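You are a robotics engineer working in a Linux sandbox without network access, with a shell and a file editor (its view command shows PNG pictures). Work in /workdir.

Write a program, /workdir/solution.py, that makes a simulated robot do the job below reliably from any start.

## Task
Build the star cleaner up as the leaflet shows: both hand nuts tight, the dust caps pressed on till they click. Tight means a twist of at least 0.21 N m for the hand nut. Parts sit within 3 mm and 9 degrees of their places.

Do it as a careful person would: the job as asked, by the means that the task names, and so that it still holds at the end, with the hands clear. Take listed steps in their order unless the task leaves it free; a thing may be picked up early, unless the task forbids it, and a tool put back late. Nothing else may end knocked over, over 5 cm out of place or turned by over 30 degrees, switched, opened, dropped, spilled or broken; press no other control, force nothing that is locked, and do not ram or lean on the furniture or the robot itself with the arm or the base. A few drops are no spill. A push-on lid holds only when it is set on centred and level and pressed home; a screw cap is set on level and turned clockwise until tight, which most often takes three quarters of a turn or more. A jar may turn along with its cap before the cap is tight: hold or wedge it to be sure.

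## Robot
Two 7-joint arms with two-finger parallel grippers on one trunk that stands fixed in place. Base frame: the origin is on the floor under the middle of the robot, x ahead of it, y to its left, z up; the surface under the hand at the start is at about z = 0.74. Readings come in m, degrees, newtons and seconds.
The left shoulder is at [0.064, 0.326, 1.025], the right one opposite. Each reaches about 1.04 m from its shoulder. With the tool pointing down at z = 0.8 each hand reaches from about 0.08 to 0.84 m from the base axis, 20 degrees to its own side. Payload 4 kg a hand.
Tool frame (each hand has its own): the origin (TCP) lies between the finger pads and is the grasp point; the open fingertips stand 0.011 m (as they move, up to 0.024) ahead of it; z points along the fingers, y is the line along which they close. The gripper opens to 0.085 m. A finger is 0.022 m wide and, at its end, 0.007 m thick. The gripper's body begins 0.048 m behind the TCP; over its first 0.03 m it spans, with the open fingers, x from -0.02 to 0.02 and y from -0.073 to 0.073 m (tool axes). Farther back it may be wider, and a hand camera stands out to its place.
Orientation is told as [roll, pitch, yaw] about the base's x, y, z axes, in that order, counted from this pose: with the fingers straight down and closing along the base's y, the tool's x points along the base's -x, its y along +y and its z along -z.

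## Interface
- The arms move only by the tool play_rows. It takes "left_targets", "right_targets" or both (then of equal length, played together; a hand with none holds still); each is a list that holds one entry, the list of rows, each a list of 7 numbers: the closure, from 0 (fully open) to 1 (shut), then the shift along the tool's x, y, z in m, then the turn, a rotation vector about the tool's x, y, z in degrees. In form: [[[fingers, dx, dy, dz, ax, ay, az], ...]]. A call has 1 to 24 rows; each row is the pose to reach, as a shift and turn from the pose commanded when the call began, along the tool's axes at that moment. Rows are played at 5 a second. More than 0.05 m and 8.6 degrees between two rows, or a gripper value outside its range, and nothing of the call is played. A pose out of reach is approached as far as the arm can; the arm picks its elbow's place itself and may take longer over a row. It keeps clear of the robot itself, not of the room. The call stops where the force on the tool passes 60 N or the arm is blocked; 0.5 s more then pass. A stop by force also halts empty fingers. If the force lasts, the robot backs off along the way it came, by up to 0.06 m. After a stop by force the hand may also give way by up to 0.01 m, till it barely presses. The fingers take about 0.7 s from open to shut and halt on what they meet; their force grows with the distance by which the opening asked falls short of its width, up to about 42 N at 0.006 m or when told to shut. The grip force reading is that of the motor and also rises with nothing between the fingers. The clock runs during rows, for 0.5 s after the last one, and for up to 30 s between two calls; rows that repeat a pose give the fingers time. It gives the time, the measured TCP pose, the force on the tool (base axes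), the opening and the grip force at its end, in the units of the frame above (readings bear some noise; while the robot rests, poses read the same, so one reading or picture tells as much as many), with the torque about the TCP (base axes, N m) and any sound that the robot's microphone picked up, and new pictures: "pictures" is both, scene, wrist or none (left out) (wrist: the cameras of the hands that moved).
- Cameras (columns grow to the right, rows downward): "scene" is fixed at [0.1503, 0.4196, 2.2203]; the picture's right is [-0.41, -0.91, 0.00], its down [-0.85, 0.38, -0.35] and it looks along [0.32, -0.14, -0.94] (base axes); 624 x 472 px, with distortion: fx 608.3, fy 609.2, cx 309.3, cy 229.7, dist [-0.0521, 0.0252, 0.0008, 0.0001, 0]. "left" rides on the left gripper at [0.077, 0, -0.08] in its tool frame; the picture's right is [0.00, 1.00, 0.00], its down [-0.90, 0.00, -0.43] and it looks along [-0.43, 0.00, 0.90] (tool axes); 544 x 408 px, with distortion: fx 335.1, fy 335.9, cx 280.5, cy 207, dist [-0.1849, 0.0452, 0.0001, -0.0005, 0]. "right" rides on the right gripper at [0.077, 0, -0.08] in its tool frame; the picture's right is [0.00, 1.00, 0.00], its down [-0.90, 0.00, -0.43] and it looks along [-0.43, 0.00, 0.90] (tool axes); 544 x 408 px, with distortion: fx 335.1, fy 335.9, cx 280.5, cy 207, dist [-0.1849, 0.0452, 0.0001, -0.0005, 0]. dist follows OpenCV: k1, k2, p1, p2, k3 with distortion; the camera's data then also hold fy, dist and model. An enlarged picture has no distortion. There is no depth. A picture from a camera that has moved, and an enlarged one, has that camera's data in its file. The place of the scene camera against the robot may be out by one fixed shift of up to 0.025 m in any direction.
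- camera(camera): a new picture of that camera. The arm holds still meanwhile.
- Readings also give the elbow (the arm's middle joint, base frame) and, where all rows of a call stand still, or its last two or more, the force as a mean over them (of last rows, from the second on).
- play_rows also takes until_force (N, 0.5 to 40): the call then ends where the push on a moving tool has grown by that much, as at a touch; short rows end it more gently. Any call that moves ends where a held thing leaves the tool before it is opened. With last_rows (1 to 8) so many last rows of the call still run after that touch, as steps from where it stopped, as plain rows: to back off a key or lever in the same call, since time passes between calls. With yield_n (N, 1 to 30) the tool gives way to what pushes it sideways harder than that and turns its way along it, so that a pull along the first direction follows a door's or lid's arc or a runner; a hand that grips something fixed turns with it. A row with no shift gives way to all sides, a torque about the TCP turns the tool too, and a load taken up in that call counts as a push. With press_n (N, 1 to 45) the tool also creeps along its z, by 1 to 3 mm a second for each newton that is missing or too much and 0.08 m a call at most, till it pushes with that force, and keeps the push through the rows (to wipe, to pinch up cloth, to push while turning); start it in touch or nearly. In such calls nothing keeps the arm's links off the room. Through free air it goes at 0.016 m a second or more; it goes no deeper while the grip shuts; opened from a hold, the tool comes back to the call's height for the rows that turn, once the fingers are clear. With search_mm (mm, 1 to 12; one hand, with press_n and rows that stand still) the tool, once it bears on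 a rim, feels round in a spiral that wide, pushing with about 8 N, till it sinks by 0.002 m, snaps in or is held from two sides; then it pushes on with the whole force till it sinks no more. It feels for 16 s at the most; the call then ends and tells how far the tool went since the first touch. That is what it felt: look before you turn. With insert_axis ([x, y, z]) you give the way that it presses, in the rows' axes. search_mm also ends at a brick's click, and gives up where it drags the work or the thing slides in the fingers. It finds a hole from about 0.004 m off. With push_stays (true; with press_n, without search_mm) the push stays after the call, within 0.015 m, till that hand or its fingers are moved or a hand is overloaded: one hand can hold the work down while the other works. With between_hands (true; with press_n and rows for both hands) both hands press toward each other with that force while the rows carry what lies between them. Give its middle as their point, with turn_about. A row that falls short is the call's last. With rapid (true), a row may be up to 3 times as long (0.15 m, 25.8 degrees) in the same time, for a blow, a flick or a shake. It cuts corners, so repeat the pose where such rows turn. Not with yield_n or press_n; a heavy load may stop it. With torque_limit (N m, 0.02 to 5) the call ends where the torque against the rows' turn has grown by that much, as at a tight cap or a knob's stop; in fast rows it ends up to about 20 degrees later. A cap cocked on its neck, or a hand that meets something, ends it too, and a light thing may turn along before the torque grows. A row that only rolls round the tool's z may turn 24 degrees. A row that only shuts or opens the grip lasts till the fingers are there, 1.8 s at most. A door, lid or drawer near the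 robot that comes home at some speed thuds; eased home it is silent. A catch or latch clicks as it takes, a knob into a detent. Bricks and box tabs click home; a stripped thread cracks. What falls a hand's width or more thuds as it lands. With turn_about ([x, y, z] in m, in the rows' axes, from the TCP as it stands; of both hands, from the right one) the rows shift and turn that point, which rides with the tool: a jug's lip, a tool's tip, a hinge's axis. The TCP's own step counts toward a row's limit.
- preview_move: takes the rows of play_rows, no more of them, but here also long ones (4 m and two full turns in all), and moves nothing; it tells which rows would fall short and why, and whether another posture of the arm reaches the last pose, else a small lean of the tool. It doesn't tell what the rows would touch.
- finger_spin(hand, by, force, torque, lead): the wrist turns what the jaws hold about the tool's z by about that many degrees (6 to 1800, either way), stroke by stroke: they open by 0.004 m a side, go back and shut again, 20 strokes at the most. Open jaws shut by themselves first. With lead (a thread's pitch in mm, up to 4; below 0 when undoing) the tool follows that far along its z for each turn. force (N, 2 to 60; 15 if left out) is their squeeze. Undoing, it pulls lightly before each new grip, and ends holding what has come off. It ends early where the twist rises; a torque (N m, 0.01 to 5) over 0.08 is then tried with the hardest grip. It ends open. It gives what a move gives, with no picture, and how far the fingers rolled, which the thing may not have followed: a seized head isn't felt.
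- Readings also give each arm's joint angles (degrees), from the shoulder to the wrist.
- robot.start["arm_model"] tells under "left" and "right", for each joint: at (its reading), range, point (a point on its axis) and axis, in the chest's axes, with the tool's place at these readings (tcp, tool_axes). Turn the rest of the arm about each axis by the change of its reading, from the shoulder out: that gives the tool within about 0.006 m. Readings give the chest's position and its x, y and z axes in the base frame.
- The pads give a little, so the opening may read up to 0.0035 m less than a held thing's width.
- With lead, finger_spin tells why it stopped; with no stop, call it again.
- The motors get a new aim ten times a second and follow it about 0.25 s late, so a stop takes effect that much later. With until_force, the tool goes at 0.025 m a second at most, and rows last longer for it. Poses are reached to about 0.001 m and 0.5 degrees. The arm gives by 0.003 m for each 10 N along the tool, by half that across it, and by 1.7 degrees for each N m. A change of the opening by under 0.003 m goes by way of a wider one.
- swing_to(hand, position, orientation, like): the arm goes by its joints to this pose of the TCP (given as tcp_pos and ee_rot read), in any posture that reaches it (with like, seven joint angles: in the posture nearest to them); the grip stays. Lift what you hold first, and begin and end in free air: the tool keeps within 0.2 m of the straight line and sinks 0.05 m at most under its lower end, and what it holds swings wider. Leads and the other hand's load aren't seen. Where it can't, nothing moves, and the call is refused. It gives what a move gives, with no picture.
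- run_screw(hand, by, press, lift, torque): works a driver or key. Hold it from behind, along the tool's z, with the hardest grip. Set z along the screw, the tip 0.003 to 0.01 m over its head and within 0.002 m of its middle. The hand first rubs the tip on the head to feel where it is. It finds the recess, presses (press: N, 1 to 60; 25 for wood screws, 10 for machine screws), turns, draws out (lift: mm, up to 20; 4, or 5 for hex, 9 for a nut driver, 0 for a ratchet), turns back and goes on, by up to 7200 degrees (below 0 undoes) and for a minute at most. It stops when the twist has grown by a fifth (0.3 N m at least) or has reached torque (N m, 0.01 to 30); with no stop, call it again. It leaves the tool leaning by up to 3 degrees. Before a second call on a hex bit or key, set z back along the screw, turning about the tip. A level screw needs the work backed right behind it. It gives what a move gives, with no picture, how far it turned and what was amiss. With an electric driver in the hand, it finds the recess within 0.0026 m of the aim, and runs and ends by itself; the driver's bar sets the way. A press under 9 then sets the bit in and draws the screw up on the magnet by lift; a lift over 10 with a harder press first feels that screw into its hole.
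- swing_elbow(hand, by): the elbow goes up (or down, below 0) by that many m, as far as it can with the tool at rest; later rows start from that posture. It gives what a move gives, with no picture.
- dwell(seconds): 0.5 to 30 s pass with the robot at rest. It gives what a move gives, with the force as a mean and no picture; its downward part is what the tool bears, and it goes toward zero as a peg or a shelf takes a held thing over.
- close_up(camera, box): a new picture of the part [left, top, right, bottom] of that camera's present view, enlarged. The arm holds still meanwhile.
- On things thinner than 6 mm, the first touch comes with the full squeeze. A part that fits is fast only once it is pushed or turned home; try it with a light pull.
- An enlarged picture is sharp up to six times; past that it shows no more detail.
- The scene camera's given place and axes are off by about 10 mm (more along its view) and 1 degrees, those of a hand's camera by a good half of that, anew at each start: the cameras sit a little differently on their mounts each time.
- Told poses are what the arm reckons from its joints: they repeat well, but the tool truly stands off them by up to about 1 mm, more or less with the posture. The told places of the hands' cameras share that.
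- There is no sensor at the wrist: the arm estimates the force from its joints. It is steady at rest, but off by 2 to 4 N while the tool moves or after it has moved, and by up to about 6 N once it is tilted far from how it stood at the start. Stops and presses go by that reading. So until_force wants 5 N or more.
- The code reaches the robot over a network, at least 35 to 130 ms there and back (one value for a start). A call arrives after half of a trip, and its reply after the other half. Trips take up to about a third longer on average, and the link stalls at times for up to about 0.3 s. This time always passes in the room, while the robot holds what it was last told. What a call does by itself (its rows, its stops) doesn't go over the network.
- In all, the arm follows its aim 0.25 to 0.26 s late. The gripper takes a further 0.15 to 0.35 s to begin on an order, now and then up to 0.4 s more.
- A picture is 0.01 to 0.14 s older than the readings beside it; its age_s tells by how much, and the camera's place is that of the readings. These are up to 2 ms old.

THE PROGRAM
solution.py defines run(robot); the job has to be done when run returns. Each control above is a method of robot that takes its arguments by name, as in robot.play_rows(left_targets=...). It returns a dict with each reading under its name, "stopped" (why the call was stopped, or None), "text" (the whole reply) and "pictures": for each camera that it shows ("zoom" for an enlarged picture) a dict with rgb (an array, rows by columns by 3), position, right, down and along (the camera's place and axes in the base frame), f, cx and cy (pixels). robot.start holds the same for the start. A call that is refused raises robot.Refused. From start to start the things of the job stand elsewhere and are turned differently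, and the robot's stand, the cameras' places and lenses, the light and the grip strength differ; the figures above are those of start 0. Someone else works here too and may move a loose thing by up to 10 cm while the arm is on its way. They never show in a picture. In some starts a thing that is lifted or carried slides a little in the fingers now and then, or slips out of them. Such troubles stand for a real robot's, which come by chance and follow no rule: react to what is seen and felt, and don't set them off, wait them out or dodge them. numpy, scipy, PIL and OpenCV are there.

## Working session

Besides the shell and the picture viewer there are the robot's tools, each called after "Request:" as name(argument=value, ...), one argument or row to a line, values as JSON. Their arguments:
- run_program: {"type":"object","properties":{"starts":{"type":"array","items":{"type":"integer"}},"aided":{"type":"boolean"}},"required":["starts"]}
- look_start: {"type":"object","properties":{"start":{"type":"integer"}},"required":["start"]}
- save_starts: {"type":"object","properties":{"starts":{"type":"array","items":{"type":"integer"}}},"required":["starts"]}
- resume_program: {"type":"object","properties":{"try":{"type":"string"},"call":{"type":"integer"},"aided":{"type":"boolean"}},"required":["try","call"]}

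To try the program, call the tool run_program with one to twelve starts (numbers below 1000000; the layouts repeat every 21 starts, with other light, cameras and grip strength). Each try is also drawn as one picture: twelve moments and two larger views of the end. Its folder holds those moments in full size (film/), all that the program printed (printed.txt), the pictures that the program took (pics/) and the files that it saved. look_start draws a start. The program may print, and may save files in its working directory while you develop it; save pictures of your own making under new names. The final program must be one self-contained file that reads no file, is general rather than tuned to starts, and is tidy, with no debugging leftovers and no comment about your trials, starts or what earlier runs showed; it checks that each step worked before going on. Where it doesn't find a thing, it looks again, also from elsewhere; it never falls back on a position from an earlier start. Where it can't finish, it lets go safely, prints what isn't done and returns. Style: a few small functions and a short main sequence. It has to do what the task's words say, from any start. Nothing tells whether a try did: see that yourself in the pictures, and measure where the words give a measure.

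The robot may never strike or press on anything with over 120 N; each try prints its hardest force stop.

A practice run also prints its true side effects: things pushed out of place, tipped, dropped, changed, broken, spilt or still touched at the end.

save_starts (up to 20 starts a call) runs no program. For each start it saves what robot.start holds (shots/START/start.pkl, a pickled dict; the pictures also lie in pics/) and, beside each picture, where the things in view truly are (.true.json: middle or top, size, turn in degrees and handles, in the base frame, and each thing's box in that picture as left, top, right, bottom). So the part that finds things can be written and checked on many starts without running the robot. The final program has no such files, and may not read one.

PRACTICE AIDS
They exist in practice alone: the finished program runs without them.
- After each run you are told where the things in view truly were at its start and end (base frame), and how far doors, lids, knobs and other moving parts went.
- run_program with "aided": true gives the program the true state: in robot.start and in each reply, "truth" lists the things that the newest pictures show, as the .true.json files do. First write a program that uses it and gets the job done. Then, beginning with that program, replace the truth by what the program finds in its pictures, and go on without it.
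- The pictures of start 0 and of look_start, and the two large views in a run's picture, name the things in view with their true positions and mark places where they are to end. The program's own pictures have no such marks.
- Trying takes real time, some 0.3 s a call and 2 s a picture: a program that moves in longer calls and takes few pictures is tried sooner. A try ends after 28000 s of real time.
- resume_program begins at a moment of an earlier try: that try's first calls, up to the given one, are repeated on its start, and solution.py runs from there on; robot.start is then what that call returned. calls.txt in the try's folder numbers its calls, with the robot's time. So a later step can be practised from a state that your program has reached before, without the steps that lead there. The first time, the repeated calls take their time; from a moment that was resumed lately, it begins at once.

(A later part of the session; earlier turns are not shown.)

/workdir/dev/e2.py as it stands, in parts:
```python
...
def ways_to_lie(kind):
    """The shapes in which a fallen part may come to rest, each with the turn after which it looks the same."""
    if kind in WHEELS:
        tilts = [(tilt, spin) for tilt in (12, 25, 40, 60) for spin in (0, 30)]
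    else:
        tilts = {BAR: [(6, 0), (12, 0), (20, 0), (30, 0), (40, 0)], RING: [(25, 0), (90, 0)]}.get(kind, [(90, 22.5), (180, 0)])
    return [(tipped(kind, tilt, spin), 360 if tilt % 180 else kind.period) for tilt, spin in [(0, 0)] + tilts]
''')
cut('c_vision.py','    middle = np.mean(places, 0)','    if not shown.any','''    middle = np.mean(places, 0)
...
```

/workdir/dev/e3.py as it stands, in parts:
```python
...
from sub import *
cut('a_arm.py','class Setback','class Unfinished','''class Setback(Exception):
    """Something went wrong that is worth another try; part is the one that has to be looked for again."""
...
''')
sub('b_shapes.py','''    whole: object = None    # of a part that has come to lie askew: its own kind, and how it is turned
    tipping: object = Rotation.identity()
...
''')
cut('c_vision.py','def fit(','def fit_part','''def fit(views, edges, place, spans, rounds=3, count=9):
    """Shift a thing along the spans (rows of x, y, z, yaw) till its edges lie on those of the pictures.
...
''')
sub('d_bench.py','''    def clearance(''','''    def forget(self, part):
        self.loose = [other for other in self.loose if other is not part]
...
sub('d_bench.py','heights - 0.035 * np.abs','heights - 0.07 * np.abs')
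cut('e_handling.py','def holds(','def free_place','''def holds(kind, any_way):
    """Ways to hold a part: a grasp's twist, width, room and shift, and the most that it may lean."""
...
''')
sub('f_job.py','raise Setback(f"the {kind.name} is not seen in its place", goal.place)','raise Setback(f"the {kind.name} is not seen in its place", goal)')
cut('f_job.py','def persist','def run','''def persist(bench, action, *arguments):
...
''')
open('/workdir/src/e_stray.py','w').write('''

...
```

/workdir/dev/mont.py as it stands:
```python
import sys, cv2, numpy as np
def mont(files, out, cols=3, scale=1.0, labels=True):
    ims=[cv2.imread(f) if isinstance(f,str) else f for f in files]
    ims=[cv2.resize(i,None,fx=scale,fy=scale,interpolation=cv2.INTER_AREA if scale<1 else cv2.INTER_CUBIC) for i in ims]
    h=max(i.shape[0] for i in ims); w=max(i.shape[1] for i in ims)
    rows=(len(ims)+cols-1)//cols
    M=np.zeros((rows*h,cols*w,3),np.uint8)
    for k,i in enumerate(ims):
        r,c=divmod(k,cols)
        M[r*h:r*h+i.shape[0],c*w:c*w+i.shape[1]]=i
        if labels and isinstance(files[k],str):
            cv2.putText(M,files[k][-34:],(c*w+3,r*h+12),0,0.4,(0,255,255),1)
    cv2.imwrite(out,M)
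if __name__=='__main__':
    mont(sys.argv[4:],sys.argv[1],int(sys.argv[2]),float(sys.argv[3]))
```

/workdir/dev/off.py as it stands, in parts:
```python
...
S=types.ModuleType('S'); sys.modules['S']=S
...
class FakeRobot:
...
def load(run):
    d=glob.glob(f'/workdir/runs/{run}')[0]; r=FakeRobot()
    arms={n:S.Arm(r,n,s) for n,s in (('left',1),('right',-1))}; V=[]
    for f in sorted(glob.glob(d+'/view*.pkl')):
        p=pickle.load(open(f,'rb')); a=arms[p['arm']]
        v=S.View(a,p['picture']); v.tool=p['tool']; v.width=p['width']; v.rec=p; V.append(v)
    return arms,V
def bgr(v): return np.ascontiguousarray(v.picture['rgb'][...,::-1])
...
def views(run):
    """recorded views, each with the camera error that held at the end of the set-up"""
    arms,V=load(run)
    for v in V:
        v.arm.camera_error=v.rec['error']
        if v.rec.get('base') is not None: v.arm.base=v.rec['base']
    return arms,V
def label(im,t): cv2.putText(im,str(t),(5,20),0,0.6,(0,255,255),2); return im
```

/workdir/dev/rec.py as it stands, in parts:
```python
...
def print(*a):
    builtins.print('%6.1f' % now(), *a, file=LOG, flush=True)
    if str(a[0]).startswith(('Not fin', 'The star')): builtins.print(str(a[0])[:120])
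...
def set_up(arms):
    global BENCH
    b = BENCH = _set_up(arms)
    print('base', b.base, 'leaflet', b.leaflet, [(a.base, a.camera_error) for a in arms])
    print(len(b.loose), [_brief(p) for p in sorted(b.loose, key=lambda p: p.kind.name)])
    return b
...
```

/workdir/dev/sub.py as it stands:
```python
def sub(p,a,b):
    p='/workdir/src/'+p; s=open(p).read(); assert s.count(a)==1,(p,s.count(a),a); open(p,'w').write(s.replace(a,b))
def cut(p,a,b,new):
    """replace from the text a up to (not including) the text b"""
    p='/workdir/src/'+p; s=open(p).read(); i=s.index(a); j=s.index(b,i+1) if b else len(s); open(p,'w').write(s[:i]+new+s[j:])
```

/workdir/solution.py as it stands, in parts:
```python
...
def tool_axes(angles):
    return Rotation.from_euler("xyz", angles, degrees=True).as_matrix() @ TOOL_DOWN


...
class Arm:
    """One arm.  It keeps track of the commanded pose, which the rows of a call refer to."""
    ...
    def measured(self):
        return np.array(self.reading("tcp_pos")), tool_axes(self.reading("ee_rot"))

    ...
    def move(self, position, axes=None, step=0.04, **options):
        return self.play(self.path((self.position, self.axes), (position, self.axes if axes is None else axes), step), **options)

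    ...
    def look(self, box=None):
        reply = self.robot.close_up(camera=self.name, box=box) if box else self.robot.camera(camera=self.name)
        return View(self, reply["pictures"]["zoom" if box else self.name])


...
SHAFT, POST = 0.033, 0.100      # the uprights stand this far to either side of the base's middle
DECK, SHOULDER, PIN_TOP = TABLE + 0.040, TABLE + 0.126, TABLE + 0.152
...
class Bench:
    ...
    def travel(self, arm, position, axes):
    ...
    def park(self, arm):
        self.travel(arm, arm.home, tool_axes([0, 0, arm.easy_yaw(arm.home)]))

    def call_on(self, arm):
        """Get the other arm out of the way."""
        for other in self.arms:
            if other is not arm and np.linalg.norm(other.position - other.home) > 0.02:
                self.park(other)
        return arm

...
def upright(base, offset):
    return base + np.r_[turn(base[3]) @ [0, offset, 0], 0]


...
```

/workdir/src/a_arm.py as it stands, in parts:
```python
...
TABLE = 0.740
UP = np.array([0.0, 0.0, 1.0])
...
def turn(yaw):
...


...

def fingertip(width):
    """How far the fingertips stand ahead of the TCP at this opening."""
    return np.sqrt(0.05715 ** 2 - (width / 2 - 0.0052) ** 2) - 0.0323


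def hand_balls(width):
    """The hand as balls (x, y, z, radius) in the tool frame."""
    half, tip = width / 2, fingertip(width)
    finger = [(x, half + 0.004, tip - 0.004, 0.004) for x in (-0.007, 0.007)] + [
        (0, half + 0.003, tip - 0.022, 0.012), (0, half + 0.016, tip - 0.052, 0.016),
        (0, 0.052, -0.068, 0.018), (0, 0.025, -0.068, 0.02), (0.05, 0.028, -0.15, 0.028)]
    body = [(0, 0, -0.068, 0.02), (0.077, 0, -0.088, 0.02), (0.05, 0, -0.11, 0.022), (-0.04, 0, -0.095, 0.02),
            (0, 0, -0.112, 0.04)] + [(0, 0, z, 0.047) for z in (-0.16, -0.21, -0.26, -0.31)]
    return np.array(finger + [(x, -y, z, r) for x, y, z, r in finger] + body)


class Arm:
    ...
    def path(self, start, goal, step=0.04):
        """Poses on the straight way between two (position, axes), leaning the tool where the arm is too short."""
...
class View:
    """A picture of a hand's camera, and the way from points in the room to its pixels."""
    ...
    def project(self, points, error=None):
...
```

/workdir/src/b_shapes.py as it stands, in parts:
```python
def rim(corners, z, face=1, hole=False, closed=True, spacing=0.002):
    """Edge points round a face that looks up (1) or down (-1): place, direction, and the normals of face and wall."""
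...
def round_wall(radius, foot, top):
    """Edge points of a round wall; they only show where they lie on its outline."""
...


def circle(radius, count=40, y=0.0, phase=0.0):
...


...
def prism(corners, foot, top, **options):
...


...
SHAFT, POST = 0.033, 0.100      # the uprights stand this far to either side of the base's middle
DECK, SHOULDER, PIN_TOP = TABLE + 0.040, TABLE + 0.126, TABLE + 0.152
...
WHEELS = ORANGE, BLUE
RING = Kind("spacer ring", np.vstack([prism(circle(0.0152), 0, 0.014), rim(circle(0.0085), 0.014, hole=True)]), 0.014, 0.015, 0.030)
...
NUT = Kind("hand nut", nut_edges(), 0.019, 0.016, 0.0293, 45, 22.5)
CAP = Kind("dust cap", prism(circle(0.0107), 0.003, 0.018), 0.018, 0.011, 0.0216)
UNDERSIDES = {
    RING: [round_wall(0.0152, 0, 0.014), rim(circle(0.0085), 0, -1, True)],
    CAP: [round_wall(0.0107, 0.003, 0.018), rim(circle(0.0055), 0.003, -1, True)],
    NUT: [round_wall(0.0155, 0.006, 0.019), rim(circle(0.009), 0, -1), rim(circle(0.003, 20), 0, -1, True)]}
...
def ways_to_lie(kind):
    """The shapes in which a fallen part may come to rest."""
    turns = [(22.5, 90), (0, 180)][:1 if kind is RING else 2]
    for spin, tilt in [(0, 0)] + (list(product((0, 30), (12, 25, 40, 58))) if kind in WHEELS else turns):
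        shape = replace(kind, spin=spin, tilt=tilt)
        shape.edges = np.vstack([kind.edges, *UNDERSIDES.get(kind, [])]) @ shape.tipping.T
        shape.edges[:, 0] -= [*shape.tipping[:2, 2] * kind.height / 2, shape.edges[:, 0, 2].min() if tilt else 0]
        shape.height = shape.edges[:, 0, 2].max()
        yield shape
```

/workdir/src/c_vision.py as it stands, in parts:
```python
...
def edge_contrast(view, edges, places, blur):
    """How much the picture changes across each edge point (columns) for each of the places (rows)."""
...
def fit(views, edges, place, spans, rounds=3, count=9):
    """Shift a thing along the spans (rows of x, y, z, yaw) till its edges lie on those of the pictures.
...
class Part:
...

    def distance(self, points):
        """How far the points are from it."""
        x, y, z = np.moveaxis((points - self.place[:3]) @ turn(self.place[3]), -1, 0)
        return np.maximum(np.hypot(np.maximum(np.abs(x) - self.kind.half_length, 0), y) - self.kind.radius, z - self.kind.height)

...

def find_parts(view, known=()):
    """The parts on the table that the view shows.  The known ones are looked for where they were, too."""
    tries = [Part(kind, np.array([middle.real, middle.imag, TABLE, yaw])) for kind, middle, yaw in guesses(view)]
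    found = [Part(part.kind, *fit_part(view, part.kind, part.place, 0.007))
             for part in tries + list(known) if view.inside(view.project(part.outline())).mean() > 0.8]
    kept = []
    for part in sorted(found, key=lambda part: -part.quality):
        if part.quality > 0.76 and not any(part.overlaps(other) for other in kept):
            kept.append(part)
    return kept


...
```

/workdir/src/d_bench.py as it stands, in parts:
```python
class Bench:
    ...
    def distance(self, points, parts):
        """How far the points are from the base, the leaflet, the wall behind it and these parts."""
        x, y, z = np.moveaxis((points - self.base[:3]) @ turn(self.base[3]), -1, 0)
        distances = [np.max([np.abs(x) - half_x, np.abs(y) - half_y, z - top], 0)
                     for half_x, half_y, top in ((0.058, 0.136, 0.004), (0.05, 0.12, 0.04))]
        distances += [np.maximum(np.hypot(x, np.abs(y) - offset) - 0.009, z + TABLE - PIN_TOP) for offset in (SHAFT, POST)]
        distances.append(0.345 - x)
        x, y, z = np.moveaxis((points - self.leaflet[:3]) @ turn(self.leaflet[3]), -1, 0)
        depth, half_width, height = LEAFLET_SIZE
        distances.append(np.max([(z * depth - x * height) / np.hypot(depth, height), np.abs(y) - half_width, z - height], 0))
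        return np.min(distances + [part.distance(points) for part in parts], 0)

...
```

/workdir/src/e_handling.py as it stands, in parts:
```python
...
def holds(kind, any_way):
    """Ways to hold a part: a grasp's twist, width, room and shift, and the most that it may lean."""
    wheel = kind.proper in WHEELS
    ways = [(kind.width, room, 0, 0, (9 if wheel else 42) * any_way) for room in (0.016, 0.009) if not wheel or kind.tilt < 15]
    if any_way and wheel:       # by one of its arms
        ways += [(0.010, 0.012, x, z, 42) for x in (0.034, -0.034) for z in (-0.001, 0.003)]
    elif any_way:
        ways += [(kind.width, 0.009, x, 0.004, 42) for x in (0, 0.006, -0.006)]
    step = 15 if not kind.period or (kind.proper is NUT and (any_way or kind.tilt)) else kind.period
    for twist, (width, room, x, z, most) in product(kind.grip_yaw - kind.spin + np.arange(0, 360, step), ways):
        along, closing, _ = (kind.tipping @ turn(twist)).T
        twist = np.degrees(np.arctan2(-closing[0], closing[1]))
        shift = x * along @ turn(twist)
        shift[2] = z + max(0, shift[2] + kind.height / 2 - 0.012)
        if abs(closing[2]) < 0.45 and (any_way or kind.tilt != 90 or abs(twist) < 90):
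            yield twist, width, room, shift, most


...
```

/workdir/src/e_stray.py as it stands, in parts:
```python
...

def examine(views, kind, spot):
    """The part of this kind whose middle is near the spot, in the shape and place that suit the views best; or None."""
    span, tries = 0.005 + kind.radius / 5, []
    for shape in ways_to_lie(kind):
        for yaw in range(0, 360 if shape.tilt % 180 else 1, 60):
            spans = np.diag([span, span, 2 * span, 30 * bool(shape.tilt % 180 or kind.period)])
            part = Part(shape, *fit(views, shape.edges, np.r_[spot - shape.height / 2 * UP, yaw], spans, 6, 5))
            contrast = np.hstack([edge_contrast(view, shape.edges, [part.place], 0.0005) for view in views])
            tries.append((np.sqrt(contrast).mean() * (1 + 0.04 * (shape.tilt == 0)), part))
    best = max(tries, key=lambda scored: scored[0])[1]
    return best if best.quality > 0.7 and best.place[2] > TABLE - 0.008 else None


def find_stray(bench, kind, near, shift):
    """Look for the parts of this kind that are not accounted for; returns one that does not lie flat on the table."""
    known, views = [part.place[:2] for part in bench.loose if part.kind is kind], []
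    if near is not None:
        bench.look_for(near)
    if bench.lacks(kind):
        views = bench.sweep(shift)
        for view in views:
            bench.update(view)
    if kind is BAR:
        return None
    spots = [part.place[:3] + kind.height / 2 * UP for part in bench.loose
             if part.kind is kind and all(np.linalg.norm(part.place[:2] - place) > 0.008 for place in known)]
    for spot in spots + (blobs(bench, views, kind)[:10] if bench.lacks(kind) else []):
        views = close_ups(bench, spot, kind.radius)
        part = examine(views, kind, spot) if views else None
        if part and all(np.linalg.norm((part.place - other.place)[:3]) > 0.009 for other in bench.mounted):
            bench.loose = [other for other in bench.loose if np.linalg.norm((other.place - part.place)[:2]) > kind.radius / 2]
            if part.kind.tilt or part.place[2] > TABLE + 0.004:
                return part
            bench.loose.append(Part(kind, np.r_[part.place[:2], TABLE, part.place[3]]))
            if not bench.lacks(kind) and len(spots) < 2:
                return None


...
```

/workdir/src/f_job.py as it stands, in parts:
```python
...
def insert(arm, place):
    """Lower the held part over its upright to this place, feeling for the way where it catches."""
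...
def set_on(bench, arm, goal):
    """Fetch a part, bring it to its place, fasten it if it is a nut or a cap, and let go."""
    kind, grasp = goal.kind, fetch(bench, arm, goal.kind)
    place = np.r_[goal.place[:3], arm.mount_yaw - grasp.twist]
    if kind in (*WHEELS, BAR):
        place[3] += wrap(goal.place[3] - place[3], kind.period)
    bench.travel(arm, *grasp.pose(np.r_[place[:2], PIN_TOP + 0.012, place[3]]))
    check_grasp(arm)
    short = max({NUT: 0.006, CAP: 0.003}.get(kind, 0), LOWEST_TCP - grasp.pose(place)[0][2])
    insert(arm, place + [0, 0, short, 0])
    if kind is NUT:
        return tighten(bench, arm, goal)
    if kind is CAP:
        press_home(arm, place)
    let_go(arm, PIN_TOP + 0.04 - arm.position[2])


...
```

```bash
cd /workdir && python3 - <<'E'
import sys; sys.path.insert(0,'dev')
from off import *
arms,V=views('021_start43')
ims=[label(cv2.resize(bgr(V[n]),(300,300)),n) for n in (399,401,403,406,408,410)]
cv2.imwrite('dev/m1.png',np.vstack([np.hstack(ims[:3]),np.hstack(ims[3:])]))
E
grep -h "view" runs/021_start43/log.txt | awk '$1>3236 && $1<3262' | cut -c1-140 | head -3
```

```text
3240.6   view 474 overlook left [0.684 0.284 1.045] [ -0.  25. 175.] [-29.4, 41.9, -67.4, 75.9, -128.1, -64.8, 146.5]
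3243.9   view 475 close_ups left [0.696 0.15  1.044] [ -0.  25. 164.] [-13.5, 46.4, -67.0, 67.4, -125.4, -68.7, 148.6]
3243.9   view 476 close_ups left [0.696 0.15  1.044] [ -0.  25. 164.] [-13.5, 46.4, -67.0, 67.4, -125.4, -68.7, 148.6]
```

View /workdir/dev/m1.png

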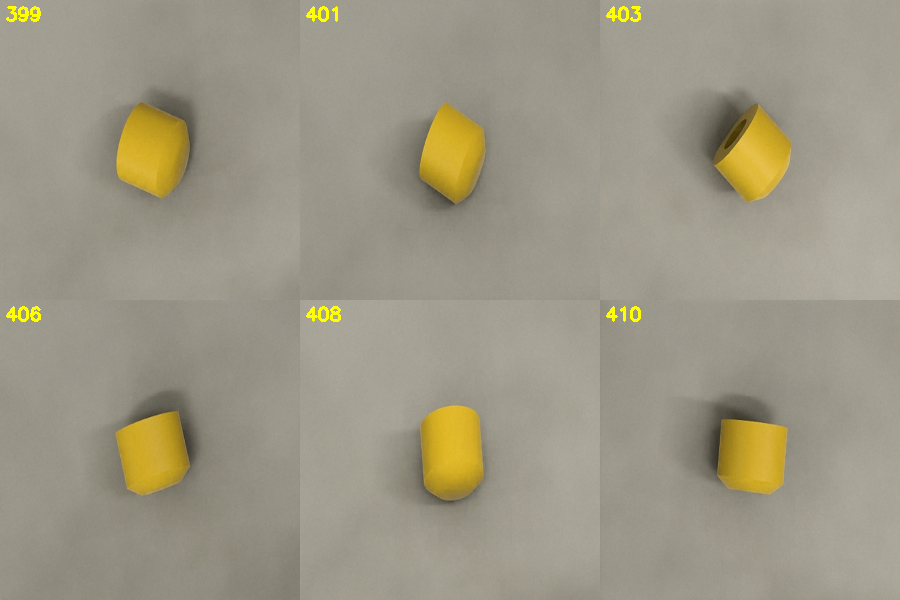

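```bash
cd /workdir && grep "> examine" runs/021_start48/log.txt | awk '$1>1200 && $1<1390'; grep "view" runs/021_start48/log.txt | awk '$1>1200 && $1<1390 {printf "%s:%s:%s ", $1,$3,$4}'; echo; grep "^ *[0-9.]* base" runs/021_start48/log.txt | cut -c1-200; cat dev/stray_test.py | head -40
```

```text
1258.5 > examine [2] spacer ring [ 0.672  -0.1066  0.876 ]
1277.3 > examine [2] spacer ring [0.656  0.0054 0.892 ]
1287.1 > examine [3] spacer ring [0.776  0.1894 0.748 ]
1302.7 > examine [1] spacer ring [ 0.976  -0.3946  0.756 ]
1311.5 > examine [2] spacer ring [ 0.668  -0.2466  0.828 ]
1322.7 > examine [3] spacer ring [ 0.436  -0.2626  0.756 ]
1335.5 > examine [2] spacer ring [ 0.672  -0.2426  0.896 ]
1353.4 > examine [3] spacer ring [0.732  0.0374 0.748 ]
1366.4 > examine [3] spacer ring [0.624  0.0054 0.748 ]
1382.7 > examine [3] spacer ring [ 0.912  -0.3826  0.748 ]
1200.5:148:look_down 1202.1:149:look_down 1203.8:150:look_down 1207.6:151:overlook 1215.6:152:overlook 1218.5:153:overlook 1222.0:154:overlook 1225.1:155:overlook 1231.6:156:overlook 1234.5:157:overlook 1238.0:158:overlook 1240.9:159:overlook 1252.9:160:close_ups 1252.9:161:close_ups 1255.8:162:close_ups 1258.5:163:close_ups 1258.5:164:close_ups 1271.9:165:close_ups 1271.9:166:close_ups 1274.7:167:close_ups 1277.3:168:close_ups 1277.3:169:close_ups 1281.7:170:close_ups 1281.7:171:close_ups 1284.5:172:close_ups 1284.5:173:close_ups 1287.1:174:close_ups 1287.1:175:close_ups 1298.0:176:close_ups 1298.0:177:close_ups 1300.4:178:close_ups 1302.7:179:close_ups 1306.0:180:close_ups 1306.0:181:close_ups 1308.8:182:close_ups 1311.5:183:close_ups 1311.5:184:close_ups 1317.7:185:close_ups 1317.7:186:close_ups 1320.1:187:close_ups 1320.1:188:close_ups 1322.7:189:close_ups 1322.7:190:close_ups 1330.0:191:close_ups 1330.0:192:close_ups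 1332.8:193:close_ups 1335.5:194:close_ups 1335.5:195:close_ups 1348.0:196:close_ups 1348.0:197:close_ups 1350.8:198:close_ups 1350.8:199:close_ups 1353.4:200:close_ups 1353.4:201:close_ups 1360.6:202:close_ups 1360.6:203:close_ups 1363.6:204:close_ups 1363.6:205:close_ups 1366.4:206:close_ups 1366.4:207:close_ups 1377.9:208:close_ups 1377.9:209:close_ups 1380.3:210:close_ups 1380.3:211:close_ups 1382.7:212:close_ups 1382.7:213:close_ups 
 185.7 base [ 0.6732 -0.1186  0.74    0.    ] leaflet [ 0.828  -0.1603  0.74    2.1389] [(None, array([-0.0011, -0.0003,  0.0003,  0.0057,  0.0014, -0.0115])), (array([ 0.6731, -0.1185,  0.7396,  0.08
import sys,time; sys.path.insert(0,'dev')
from off import *
run=sys.argv[1]; arms,V=views(run)
l=[x for x in open(f'runs/{run}/log.txt') if ' base [' in x][0]
base,leaf=[np.array(re.findall(r'[-\d.]+',t),float) for t in re.findall(r'\[([-\d. ]+)\]',l)[:2]]
b=S.Bench([arms['left'],arms['right']],base,leaf)
W=[V[i] for i in eval(sys.argv[2])]
for v in W: b.update(v)
print([(p.kind.name[:8],p.place[:2].round(3).tolist(),round(p.quality,2)) for p in sorted(b.loose,key=lambda p:p.kind.name)])
for kind in (S.ORANGE,S.BLUE,S.RING,S.NUT,S.CAP):
    t=time.time(); B=S.blobs(b,W,kind); print(kind.name,len(B),round(time.time()-t,1),B[:6].round(3).tolist())
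```

```bash
cd /workdir && cat > dev/x_probe.py <<'E'


def _run(robot):
    arms = left, right = [Arm(robot, "left", 1), Arm(robot, "right", -1)]
    bench = set_up(arms)
    arm = bench.call_on(left)
    pin = upright(arm.base, POST)
    arm.width = 0.046
    for yaw, spots in ((180, [(-d, e) for e in (0, 0.015, 0.03) for d in (0.018, 0.025, 0.031, 0.036, 0.042, 0.05)]),
                       (180, [(d, e) for e in (0, 0.025) for d in (0.025, 0.032, 0.04, 0.05, 0.06, 0.075, 0.09, 0.105)])):
        axes = tool_axes([0, 0, yaw])
        for x, y in spots:
            at = pin[:3] - axes @ [x, y, 0]
            if x > 0: at = upright(arm.base, POST)[:3] - axes @ [x, -y, 0]
            bench.travel(arm, np.r_[at[:2], PIN_TOP + 0.05], axes) if (x, y) == spots[0] else arm.move(np.r_[at[:2], arm.position[2]], axes)
            arm.move(np.r_[at[:2], PIN_TOP - 0.025], axes, 0.01)
            arm.move(np.r_[at[:2], DECK + 0.024], axes, 0.003, until_force=7)
            print('PROBE', x, y, 'pin top behind TCP %.1f' % (1000 * (PIN_TOP - arm.measured()[0][2])), bool(arm.reply['stopped']), np.round(1000 * (arm.measured()[0] - at)[:2], 1))
            arm.move(np.r_[at[:2], PIN_TOP + 0.04], axes, 0.02)
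    # the hand seen from the side
    bench.park(arm)
    arm.move(np.array([0.42, 0.12, 0.92]), tool_axes([0, 0, 180]))
    right.move(np.array([0.42, -0.22, 1.0]), tool_axes([0, 0, 270]))
    right.move(np.array([0.42, -0.2, 0.97]), tool_axes([0, 70, 270]))
    right.look()
    print('side', arm.measured())
E
cat src/*.py dev/rec.py dev/x_probe.py > solution.py
```

```text
(no output)
```

Request:
run_program(
  starts=[4],
)

```text
start 4: the program ran to its end; ended at 578 s after 240 calls; force stops 0; side effects: none; picture: runs/022_start4/film.png
truly, at the start (base frame, m): orange star wheel middle [0.506, 0.405, 0.747], turned -103.0 degrees; spacer ring middle [0.517, 0.096, 0.747], turned 129.0 degrees; blue star wheel middle [0.448, -0.116, 0.747], turned 27.0 degrees; spacer ring middle [0.587, 0.207, 0.747], turned -24.0 degrees; orange star wheel middle [0.897, 0.374, 0.747], turned -64.0 degrees; spacer ring middle [0.614, 0.277, 0.747], turned 101.0 degrees; blue star wheel middle [0.602, -0.155, 0.747], turned 99.0 degrees; spacer ring middle [0.722, 0.254, 0.747], turned -129.0 degrees; orange star wheel middle [0.484, 0.195, 0.747], turned -174.0 degrees; spacer ring middle [0.415, 0.039, 0.747], turned -92.0 degrees; blue star wheel middle [0.597, -0.285, 0.747], turned 18.0 degrees; spacer ring middle [0.546, -0.039, 0.747], turned -139.0 degrees; bridge bar middle [0.717, 0.404, 0.746], turned -114.0 degrees; hand nut middle [0.494, -0.239, 0.749], turned -97.0 degrees; dust cap middle [0.853, -0.205, 0.749], turned -77.0 degrees; hand nut middle [0.857, -0.305, 0.749], turned 164.0 degrees
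truly, at the end (base frame, m): orange star wheel middle [0.506, 0.405, 0.747], turned -103.0 degrees; spacer ring middle [0.517, 0.096, 0.747], turned 129.0 degrees; blue star wheel middle [0.448, -0.116, 0.747], turned 27.0 degrees; spacer ring middle [0.587, 0.207, 0.747], turned -24.0 degrees; orange star wheel middle [0.897, 0.374, 0.747], turned -64.0 degrees; spacer ring middle [0.614, 0.277, 0.747], turned 101.0 degrees; blue star wheel middle [0.602, -0.155, 0.747], turned 99.0 degrees; spacer ring middle [0.722, 0.254, 0.747], turned -129.0 degrees; orange star wheel middle [0.484, 0.195, 0.747], turned -174.0 degrees; spacer ring middle [0.415, 0.039, 0.747], turned -92.0 degrees; spacer ring middle [0.546, -0.039, 0.747], turned -139.0 degrees; bridge bar middle [0.717, 0.404, 0.746], turned -114.0 degrees; hand nut middle [0.494, -0.239, 0.749], turned -97.0 degrees; dust cap middle [0.853, -0.205, 0.749], turned -77.0 degrees; hand nut middle [0.857, -0.305, 0.749], turned 164.0 degrees; dust cap middle [0.734, -0.269, 0.749], turned -98.0 degrees
```

```bash
cd /workdir && grep -E "PROBE|side|Trace|Error" runs/022*/log.txt | cut -c8-120; ls runs/022*/ | tail -3
```

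```text
PROBE -0.018 0 pin top behind TCP 74.0 True [ 1.  -0.2]
PROBE -0.025 0 pin top behind TCP 87.9 False [-0.   0.5]
PROBE -0.031 0 pin top behind TCP 84.0 False [ 0.4 -0.2]
PROBE -0.036 0 pin top behind TCP 83.9 False [ 0.2 -0. ]
PROBE -0.042 0 pin top behind TCP 84.1 False [ 0.5 -0.1]
PROBE -0.05 0 pin top behind TCP 84.2 False [-0.3 -0.4]
PROBE -0.018 0.015 pin top behind TCP 49.3 True [ 0.1 -1.3]
PROBE -0.025 0.015 pin top behind TCP 83.0 True [1.3 0.8]
PROBE -0.031 0.015 pin top behind TCP 83.8 False [ 0.3 -0.5]
PROBE -0.036 0.015 pin top behind TCP 84.1 False [-0.2 -0.3]
PROBE -0.042 0.015 pin top behind TCP 84.1 False [ 0.3 -0.5]
PROBE -0.05 0.015 pin top behind TCP 84.0 False [ 0.4 -0.3]
PROBE -0.018 0.03 pin top behind TCP 23.3 True [ 1.8 -1.1]
PROBE -0.025 0.03 pin top behind TCP 75.2 True [0.3 0.8]
PROBE -0.031 0.03 pin top behind TCP 87.4 False [-0.3 -0.1]
PROBE -0.036 0.03 pin top behind TCP 88.4 False [0.1 0.1]
PROBE -0.042 0.03 pin top behind TCP 88.1 False [0.1 0.2]
PROBE -0.05 0.03 pin top behind TCP 87.6 False [-0.1  0.2]
PROBE 0.025 0 pin top behind TCP 88.1 False [-0.   0.1]
PROBE 0.032 0 pin top behind TCP 87.8 False [ 0.3 -0.4]
PROBE 0.04 0 pin top behind TCP 87.3 False [ 0.3 -0.2]
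PROBE 0.05 0 pin top behind TCP 88.3 False [0.3 0.2]
PROBE 0.06 0 pin top behind TCP 87.5 False [0.4 0.3]
PROBE 0.075 0 pin top behind TCP 87.8 False [0.2 0.6]
PROBE 0.09 0 pin top behind TCP 88.3 False [-1.   0.1]
PROBE 0.105 0 pin top behind TCP 87.7 False [-0.4 -0.2]
PROBE 0.025 0.025 pin top behind TCP 68.0 True [-0.  -0.3]
PROBE 0.032 0.025 pin top behind TCP 87.9 False [0.2 0.3]
PROBE 0.04 0.025 pin top behind TCP 87.8 False [-0.2  0.3]
PROBE 0.05 0.025 pin top behind TCP 88.0 False [0.1 0.2]
PROBE 0.06 0.025 pin top behind TCP 87.8 False [-0.1 -0.3]
PROBE 0.075 0.025 pin top behind TCP 87.3 False [-0.   0.1]
PROBE 0.09 0.025 pin top behind TCP 88.1 False [ 0.3 -0.1]
PROBE 0.105 0.025 pin top behind TCP 88.0 False [ 0.3 -0.1]
side (array([0.4195, 0.119 , 0.9204]), array([[ 1.    , -0.    ,  0.0017],
view026.pkl
view027.pkl
view028.pkl
```

```bash
cd /workdir && python3 - <<'E'
import sys; sys.path.insert(0,'dev')
from off import *
arms,V=views('022_start4'); v=V[-1]
im=cv2.resize(bgr(v),None,fx=2,fy=2,interpolation=cv2.INTER_CUBIC)
pos=np.array([0.4195,0.119,0.9204]); ax=S.tool_axes([0,0,180])
for x,y,z,r in S.hand_balls(0.046):
    if y>0: continue
    p=pos+ax@[x,y,z]; u=v.project(p); rr=np.linalg.norm(v.project(p+[r,0,0])-u)
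    cv2.circle(im,tuple((u*2+0.5).astype(int).tolist()),int(rr*2),(0,255,255),1,cv2.LINE_AA)
cv2.imwrite('dev/m1.png',im)
E
```

```text
(no output)
```

View /workdir/dev/m1.png

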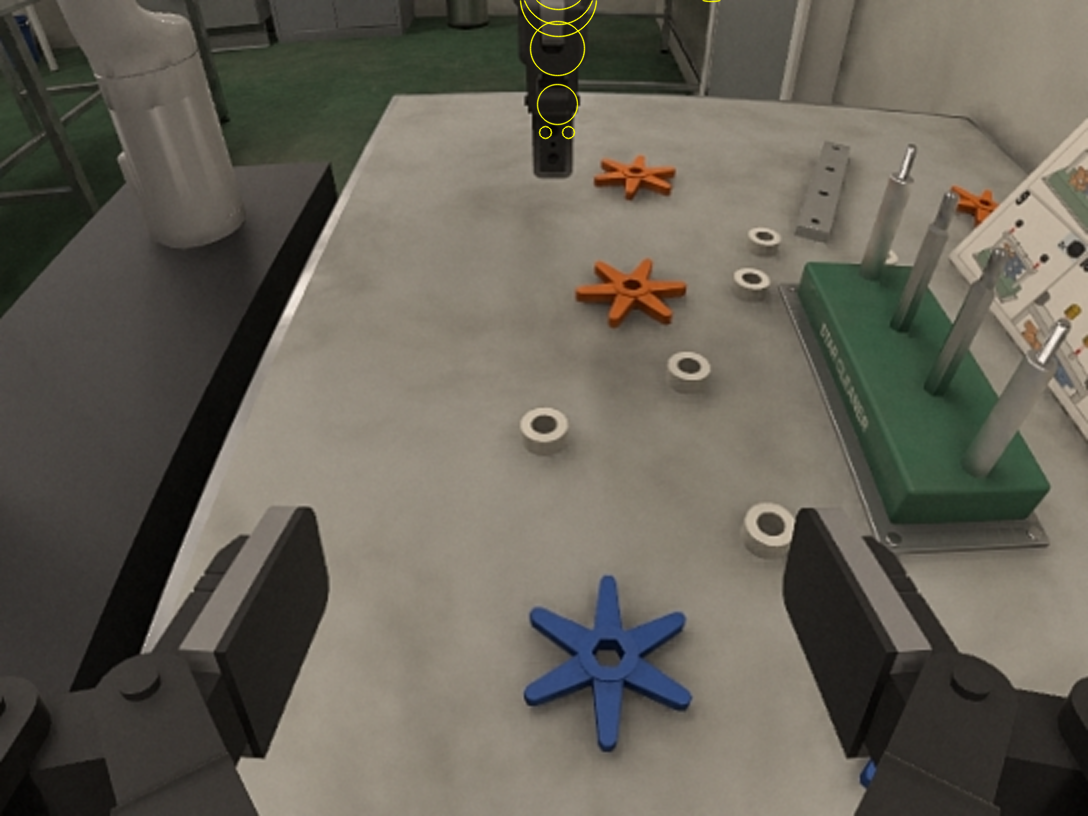

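```bash
cd /workdir && cat > dev/exam_set.py <<'E'
import sys,time; sys.path.insert(0,'/workdir/dev')
from off import *
from multiprocessing import Pool
K={k.name:k for k in (S.ORANGE,S.BLUE,S.RING,S.BAR,S.NUT,S.CAP)}
def cases(run):
    out=[]; idx=[]
    for l in open(f'/workdir/runs/{run}/log.txt'):
        m=re.search(r'view (\d+) close_ups',l)
        if m: idx.append(int(m[1]))
        m=re.search(r'^ *(\S+) > examine \[\d\] ([a-z ]+) \[(.*)\]',l)
        if m: out.append([run,float(m[1]),m[2],np.array(m[3].split(),float),idx,'-']); idx=[]
        m=re.search(r'< examine [a-z ]+ tilt (.*)',l)
        if m: out[-1][5]=m[1]
    return out
def getviews(run,idx):
    r=FakeRobot(); arms={n:S.Arm(r,n,s) for n,s in (('left',1),('right',-1))}; V=[]
    for i in idx:
        p=pickle.load(open(f'/workdir/runs/{run}/view{i:03d}.pkl','rb'))
        if p['box']:
            a=arms[p['arm']]; a.camera_error=p['error']; v=S.View(a,p['picture']); v.tool=p['tool']; v.width=p['width']; V.append(v)
    return V
def allcases(pat): return [c for d in sorted(glob.glob(f'/workdir/runs/{pat}')) for c in cases(d.split('/')[-1])]
E
nproc; python3 - <<'E'
import sys; sys.path.insert(0,'/workdir/dev')
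from exam_set import *
C=allcases('021*'); print(len(C))
ims=[]
for i,c in enumerate(C):
    V=getviews(c[0],c[4]); im=cv2.resize(bgr(V[0]),(110,110),interpolation=cv2.INTER_AREA)
    cv2.putText(im,f'{i} {c[2].split()[0][:2] if "wheel" in c[2] else c[2].split()[1][:2]} {c[5].split("[")[0]}',(2,11),0,0.4,(0,255,255),1); ims.append(im)
while len(ims)%16: ims.append(ims[0]*0)
cv2.imwrite('/workdir/dev/m1.png',np.vstack([np.hstack(ims[k:k+16]) for k in range(0,len(ims),16)]))
E
```

```text
2
146
```

View /workdir/dev/m1.png

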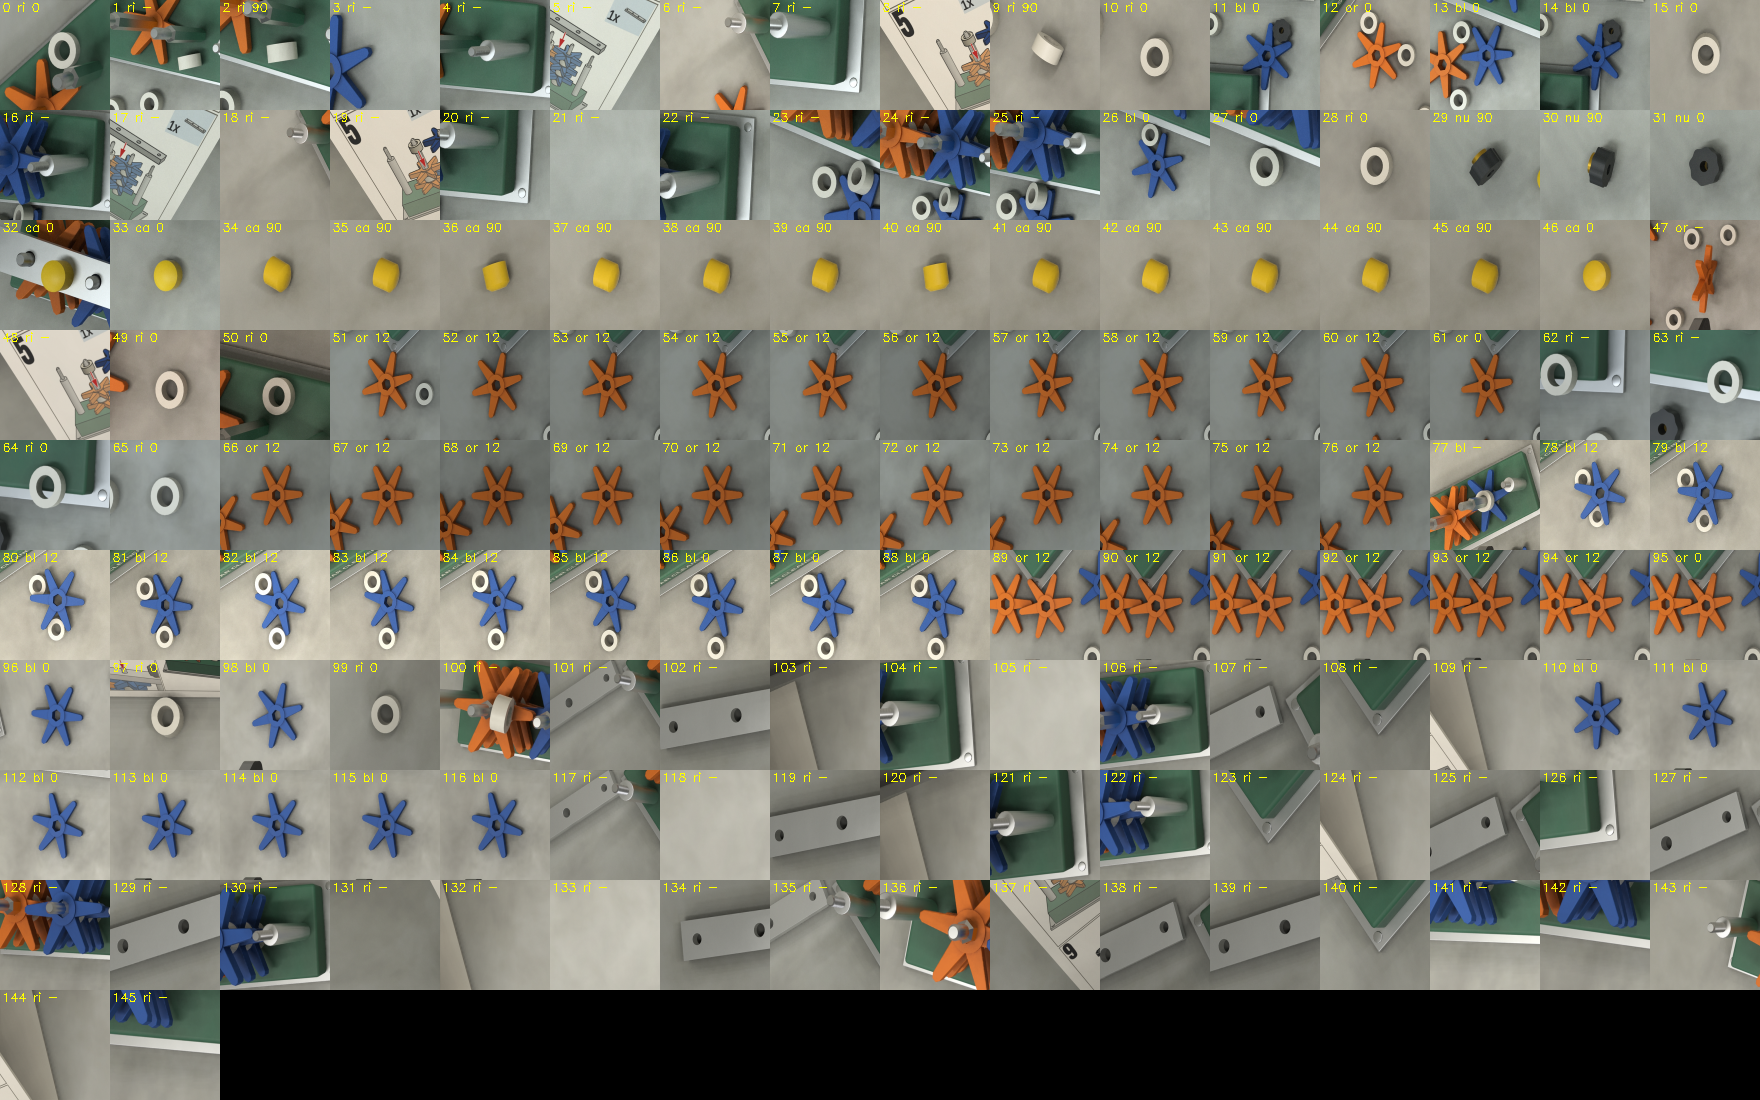

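```bash
cd /workdir && python3 - <<'E'
import sys,re; sys.path.insert(0,'dev')
from sub import *
# hand and distances
sub('a_arm.py','(-0.04, 0, -0.095, 0.02),\n            (0, 0, -0.112, 0.04)]','(-0.04, 0, -0.11, 0.02),\n            (0, 0, -0.118, 0.04)]')
sub('a_arm.py','''def fingertip(width):''','''def outside(*gaps):
    """The distance from a box or cylinder, given how far a point lies beyond each of its bounds."""
    return np.linalg.norm(np.maximum(gaps, 0), axis=0) + np.minimum(np.max(gaps, 0), 0)


def fingertip(width):''')
cut('c_vision.py','    def distance(self, points):','def find_parts','''    def offsets(self, points):
        """How far the points are from its axis (the bar: its centre line), and how far above its foot."""
        x, y, z = np.moveaxis((points - self.place[:3]) @ turn(self.place[3]), -1, 0)
        return np.hypot(np.maximum(np.abs(x) - self.kind.half_length, 0), y), z

    def distance(self, points):
        aside, above = self.offsets(points)
        return outside(aside - self.kind.radius, above - self.kind.height)

    def overlaps(self, other):
        """Whether the two cannot both be there.  A small part may lie between a wheel's arms."""
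        return any(a.offsets(b.place[:3])[0] < min(a.kind.radius, 0.028) for a, b in ((self, other), (other, self)))


''')
cut('d_bench.py','        distances = [np.max(','        distances.append(0.345','''        distances = [outside(np.abs(x) - half_x, np.abs(y) - half_y, z - top)
                     for half_x, half_y, top in ((0.058, 0.136, 0.004), (0.05, 0.12, 0.04))]
        aside = np.hypot(x, np.minimum(np.abs(np.abs(y) - SHAFT), np.abs(np.abs(y) - POST)))
        distances += [outside(aside - radius, z + TABLE - top) for radius, top in ((0.009, SHOULDER), (0.005, PIN_TOP))]
''')
# the cap's shape
sub('b_shapes.py','prism(circle(0.0107), 0.003, 0.018), 0.018','prism(circle(0.0107), 0, 0.015), 0.018')
sub('b_shapes.py','[round_wall(0.0107, 0.003, 0.018), rim(circle(0.0055), 0.003, -1, True)]','[round_wall(0.0107, 0, 0.015), rim(circle(0.0055), 0, -1, True)]')
sub('f_job.py','{NUT: 0.006, CAP: 0.003}.get(kind, 0)','0.006 * (kind in (NUT, CAP))')
cut('b_shapes.py','    turns = [(22.5, 90)','        shape = replace','''    if kind in WHEELS:
        turns = product((0, 30), (12, 25, 40, 55, 72, 90))
    else:
        turns = product([kind.grip_yaw], (22, 45, 68, 90, 120, 150, 180)[:4 if kind is RING else 7])
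    for spin, tilt in [(0, 0), *turns]:
''')
sub('e_handling.py',"product(kind.grip_yaw - kind.spin + np.arange(0, 360, step), ways)","product(kind.grip_yaw + np.arange(0, 360, step), ways)")
cut('e_stray.py','def examine','def find_stray','''def examine(views, kind, spot):
    """The part of this kind whose middle is near the spot, in the shape and place that suit the views best; or None."""
    span, tries = 0.005 + kind.radius / 5, []
    for shape in ways_to_lie(kind):
        period = 360 if shape.tilt % 180 else kind.period
        for yaw in np.unique(np.arange(6) * period / 6):
            spans = np.diag([span, span, 2 * span, period / 12])
            part = Part(shape, *fit(views, shape.edges, np.r_[spot - shape.height / 2 * UP, yaw], spans, 6, 5))
            contrast = np.hstack([edge_contrast(view, shape.edges, [part.place], 0.0005) for view in views])
            tries.append((np.sqrt(contrast).mean() * (1.04 if shape.tilt % 90 == 0 else 1), part))
    if DEBUG: return tries
    best = max(tries, key=lambda scored: scored[0])[1]
    return best if best.quality > 0.7 and best.place[2] > TABLE - 0.008 else None


''')
E
cat > dev/exam_run.py <<'E'
import sys,os; sys.path.insert(0,'/workdir/dev'); os.environ['OMP_NUM_THREADS']='1'
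from exam_set import *
cv2.setNumThreads(1); S.DEBUG=True
C=allcases('021*')
def one(i):
    c=C[i]; t=time.process_time(); T=S.examine(getviews(c[0],c[4]),K[c[2]],c[3])
    return i,[(m,p.kind.spin,p.kind.tilt,p.place,p.quality) for m,p in T],time.process_time()-t
if __name__=='__main__':
    R={}
    with Pool(2) as P:
        for i,T,t in P.imap(one,eval(sys.argv[1])):
            R[i]=T; T=sorted(T,key=lambda x:-x[0]); seen=[]; 
            for x in T:
                if x[2] not in [y[2] for y in seen]: seen.append(x)
            print(i,C[i][2][:11],'%.0fs'%t,' | '.join('t%d %.3f q%.2f z%.0f'%(x[2],x[0],x[4],1000*(x[3][2]-0.74)) for x in seen[:3]),flush=True)
    pickle.dump(R,open('/workdir/dev/exam.pkl','wb'))
E
time python3 dev/exam_run.py "[0,1,2,9,10,23,24,25,29,30,31,32,33,34,36,46,47,50,51,62,63,64,66,78,79,80,81,89,100,4,5,16,101,104,106,128,136,77]"
```

```text
0 spacer ring 15s t0 0.724 q1.00 z40 | t22 0.426 q0.70 z33 | t45 0.362 q0.61 z36
1 spacer ring 10s t68 0.243 q0.46 z136 | t90 0.187 q0.35 z120 | t45 0.185 q0.37 z131
2 spacer ring 10s t90 0.573 q0.91 z38 | t68 0.246 q0.48 z38 | t22 0.245 q0.43 z41
9 spacer ring 16s t90 0.362 q0.88 z-1 | t68 0.182 q0.38 z-9 | t22 0.175 q0.36 z-5
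10 spacer ring 15s t0 0.586 q0.97 z1 | t22 0.381 q0.73 z-7 | t45 0.302 q0.54 z-7
23 spacer ring 10s t22 0.282 q0.50 z52 | t45 0.260 q0.42 z36 | t68 0.235 q0.42 z50
24 spacer ring 9s t90 0.207 q0.50 z135 | t22 0.202 q0.38 z166 | t45 0.200 q0.41 z138
25 spacer ring 10s t68 0.222 q0.38 z108 | t90 0.200 q0.37 z85 | t22 0.170 q0.30 z87
29 hand nut 30s t90 0.460 q0.82 z-0 | t68 0.246 q0.51 z-4 | t120 0.224 q0.49 z-1
30 hand nut 31s t90 0.473 q0.82 z-1 | t120 0.263 q0.57 z-2 | t68 0.259 q0.53 z2
31 hand nut 30s t0 0.516 q0.88 z0 | t180 0.356 q0.67 z6 | t22 0.340 q0.60 z-3
32 dust cap 14s t0 0.604 q1.00 z138 | t180 0.428 q0.68 z138 | t22 0.411 q0.71 z132
33 dust cap 21s t0 0.512 q1.00 z-0 | t22 0.411 q0.84 z-0 | t180 0.365 q0.69 z0
34 dust cap 20s t90 0.432 q0.86 z1 | t68 0.319 q0.74 z-2 | t0 0.297 q0.72 z3
36 dust cap 22s t90 0.412 q0.79 z0 | t0 0.333 q0.76 z0 | t68 0.302 q0.70 z-2
46 dust cap 22s t0 0.507 q1.00 z1 | t22 0.388 q0.81 z-0 | t180 0.357 q0.68 z1
47 orange star 60s t90 0.352 q0.81 z2 | t72 0.169 q0.45 z-11 | t55 0.116 q0.31 z-10
50 spacer ring 15s t0 0.744 q0.99 z40 | t22 0.444 q0.73 z32 | t45 0.372 q0.60 z30
51 orange star 62s t0 0.557 q0.99 z1 | t12 0.449 q0.92 z-5 | t25 0.343 q0.76 z-12
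62 spacer ring 16s t90 0.292 q0.48 z12 | t68 0.218 q0.38 z9 | t45 0.199 q0.41 z6
63 spacer ring 16s t90 0.220 q0.42 z11 | t22 0.198 q0.36 z-4 | t68 0.184 q0.52 z-20
64 spacer ring 16s t0 0.438 q0.75 z38 | t22 0.359 q0.66 z33 | t45 0.341 q0.57 z29
66 orange star 66s t0 0.599 q0.99 z1 | t12 0.418 q0.88 z-5 | t25 0.309 q0.74 z-14
78 blue star w 64s t12 0.470 q0.96 z2 | t0 0.347 q0.79 z9 | t25 0.343 q0.77 z-10
79 blue star w 69s t12 0.451 q0.94 z2 | t0 0.351 q0.81 z9 | t25 0.341 q0.77 z-6
80 blue star w 67s t12 0.499 q0.99 z0 | t0 0.383 q0.88 z7 | t25 0.338 q0.78 z-10
81 blue star w 62s t0 0.536 q0.98 z0 | t12 0.397 q0.89 z-6 | t25 0.293 q0.65 z-13
89 orange star 64s t12 0.531 q0.99 z-3 | t0 0.456 q0.94 z3 | t25 0.381 q0.82 z-9
100 spacer ring 11s t90 0.340 q0.56 z107 | t68 0.301 q0.60 z111 | t22 0.269 q0.43 z111
4 spacer ring 12s t90 0.174 q0.44 z110 | t68 0.141 q0.25 z160 | t45 0.136 q0.26 z160
5 spacer ring 5s t45 0.284 q0.56 z-41 | t68 0.230 q0.50 z-39 | t90 0.183 q0.38 z-34
16 spacer ring 12s t68 0.166 q0.32 z109 | t90 0.137 q0.24 z124 | t22 0.136 q0.23 z130
101 spacer ring 11s t45 0.168 q0.34 z131 | t22 0.166 q0.34 z157 | t90 0.162 q0.30 z166
104 spacer ring 10s t90 0.241 q0.52 z107 | t68 0.157 q0.40 z41 | t22 0.137 q0.30 z100
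106 spacer ring 11s t90 0.272 q0.50 z113 | t45 0.151 q0.30 z160 | t22 0.149 q0.29 z162
128 spacer ring 11s t68 0.218 q0.45 z126 | t22 0.196 q0.42 z144 | t45 0.189 q0.37 z147
136 spacer ring 16s t90 0.222 q0.48 z52 | t68 0.174 q0.41 z73 | t45 0.143 q0.27 z79
77 blue star w 42s t0 0.349 q0.72 z54 | t12 0.243 q0.61 z52 | t25 0.205 q0.52 z28
real	8m44.049s
user	14m46.838s
sys	1m55.905s
```

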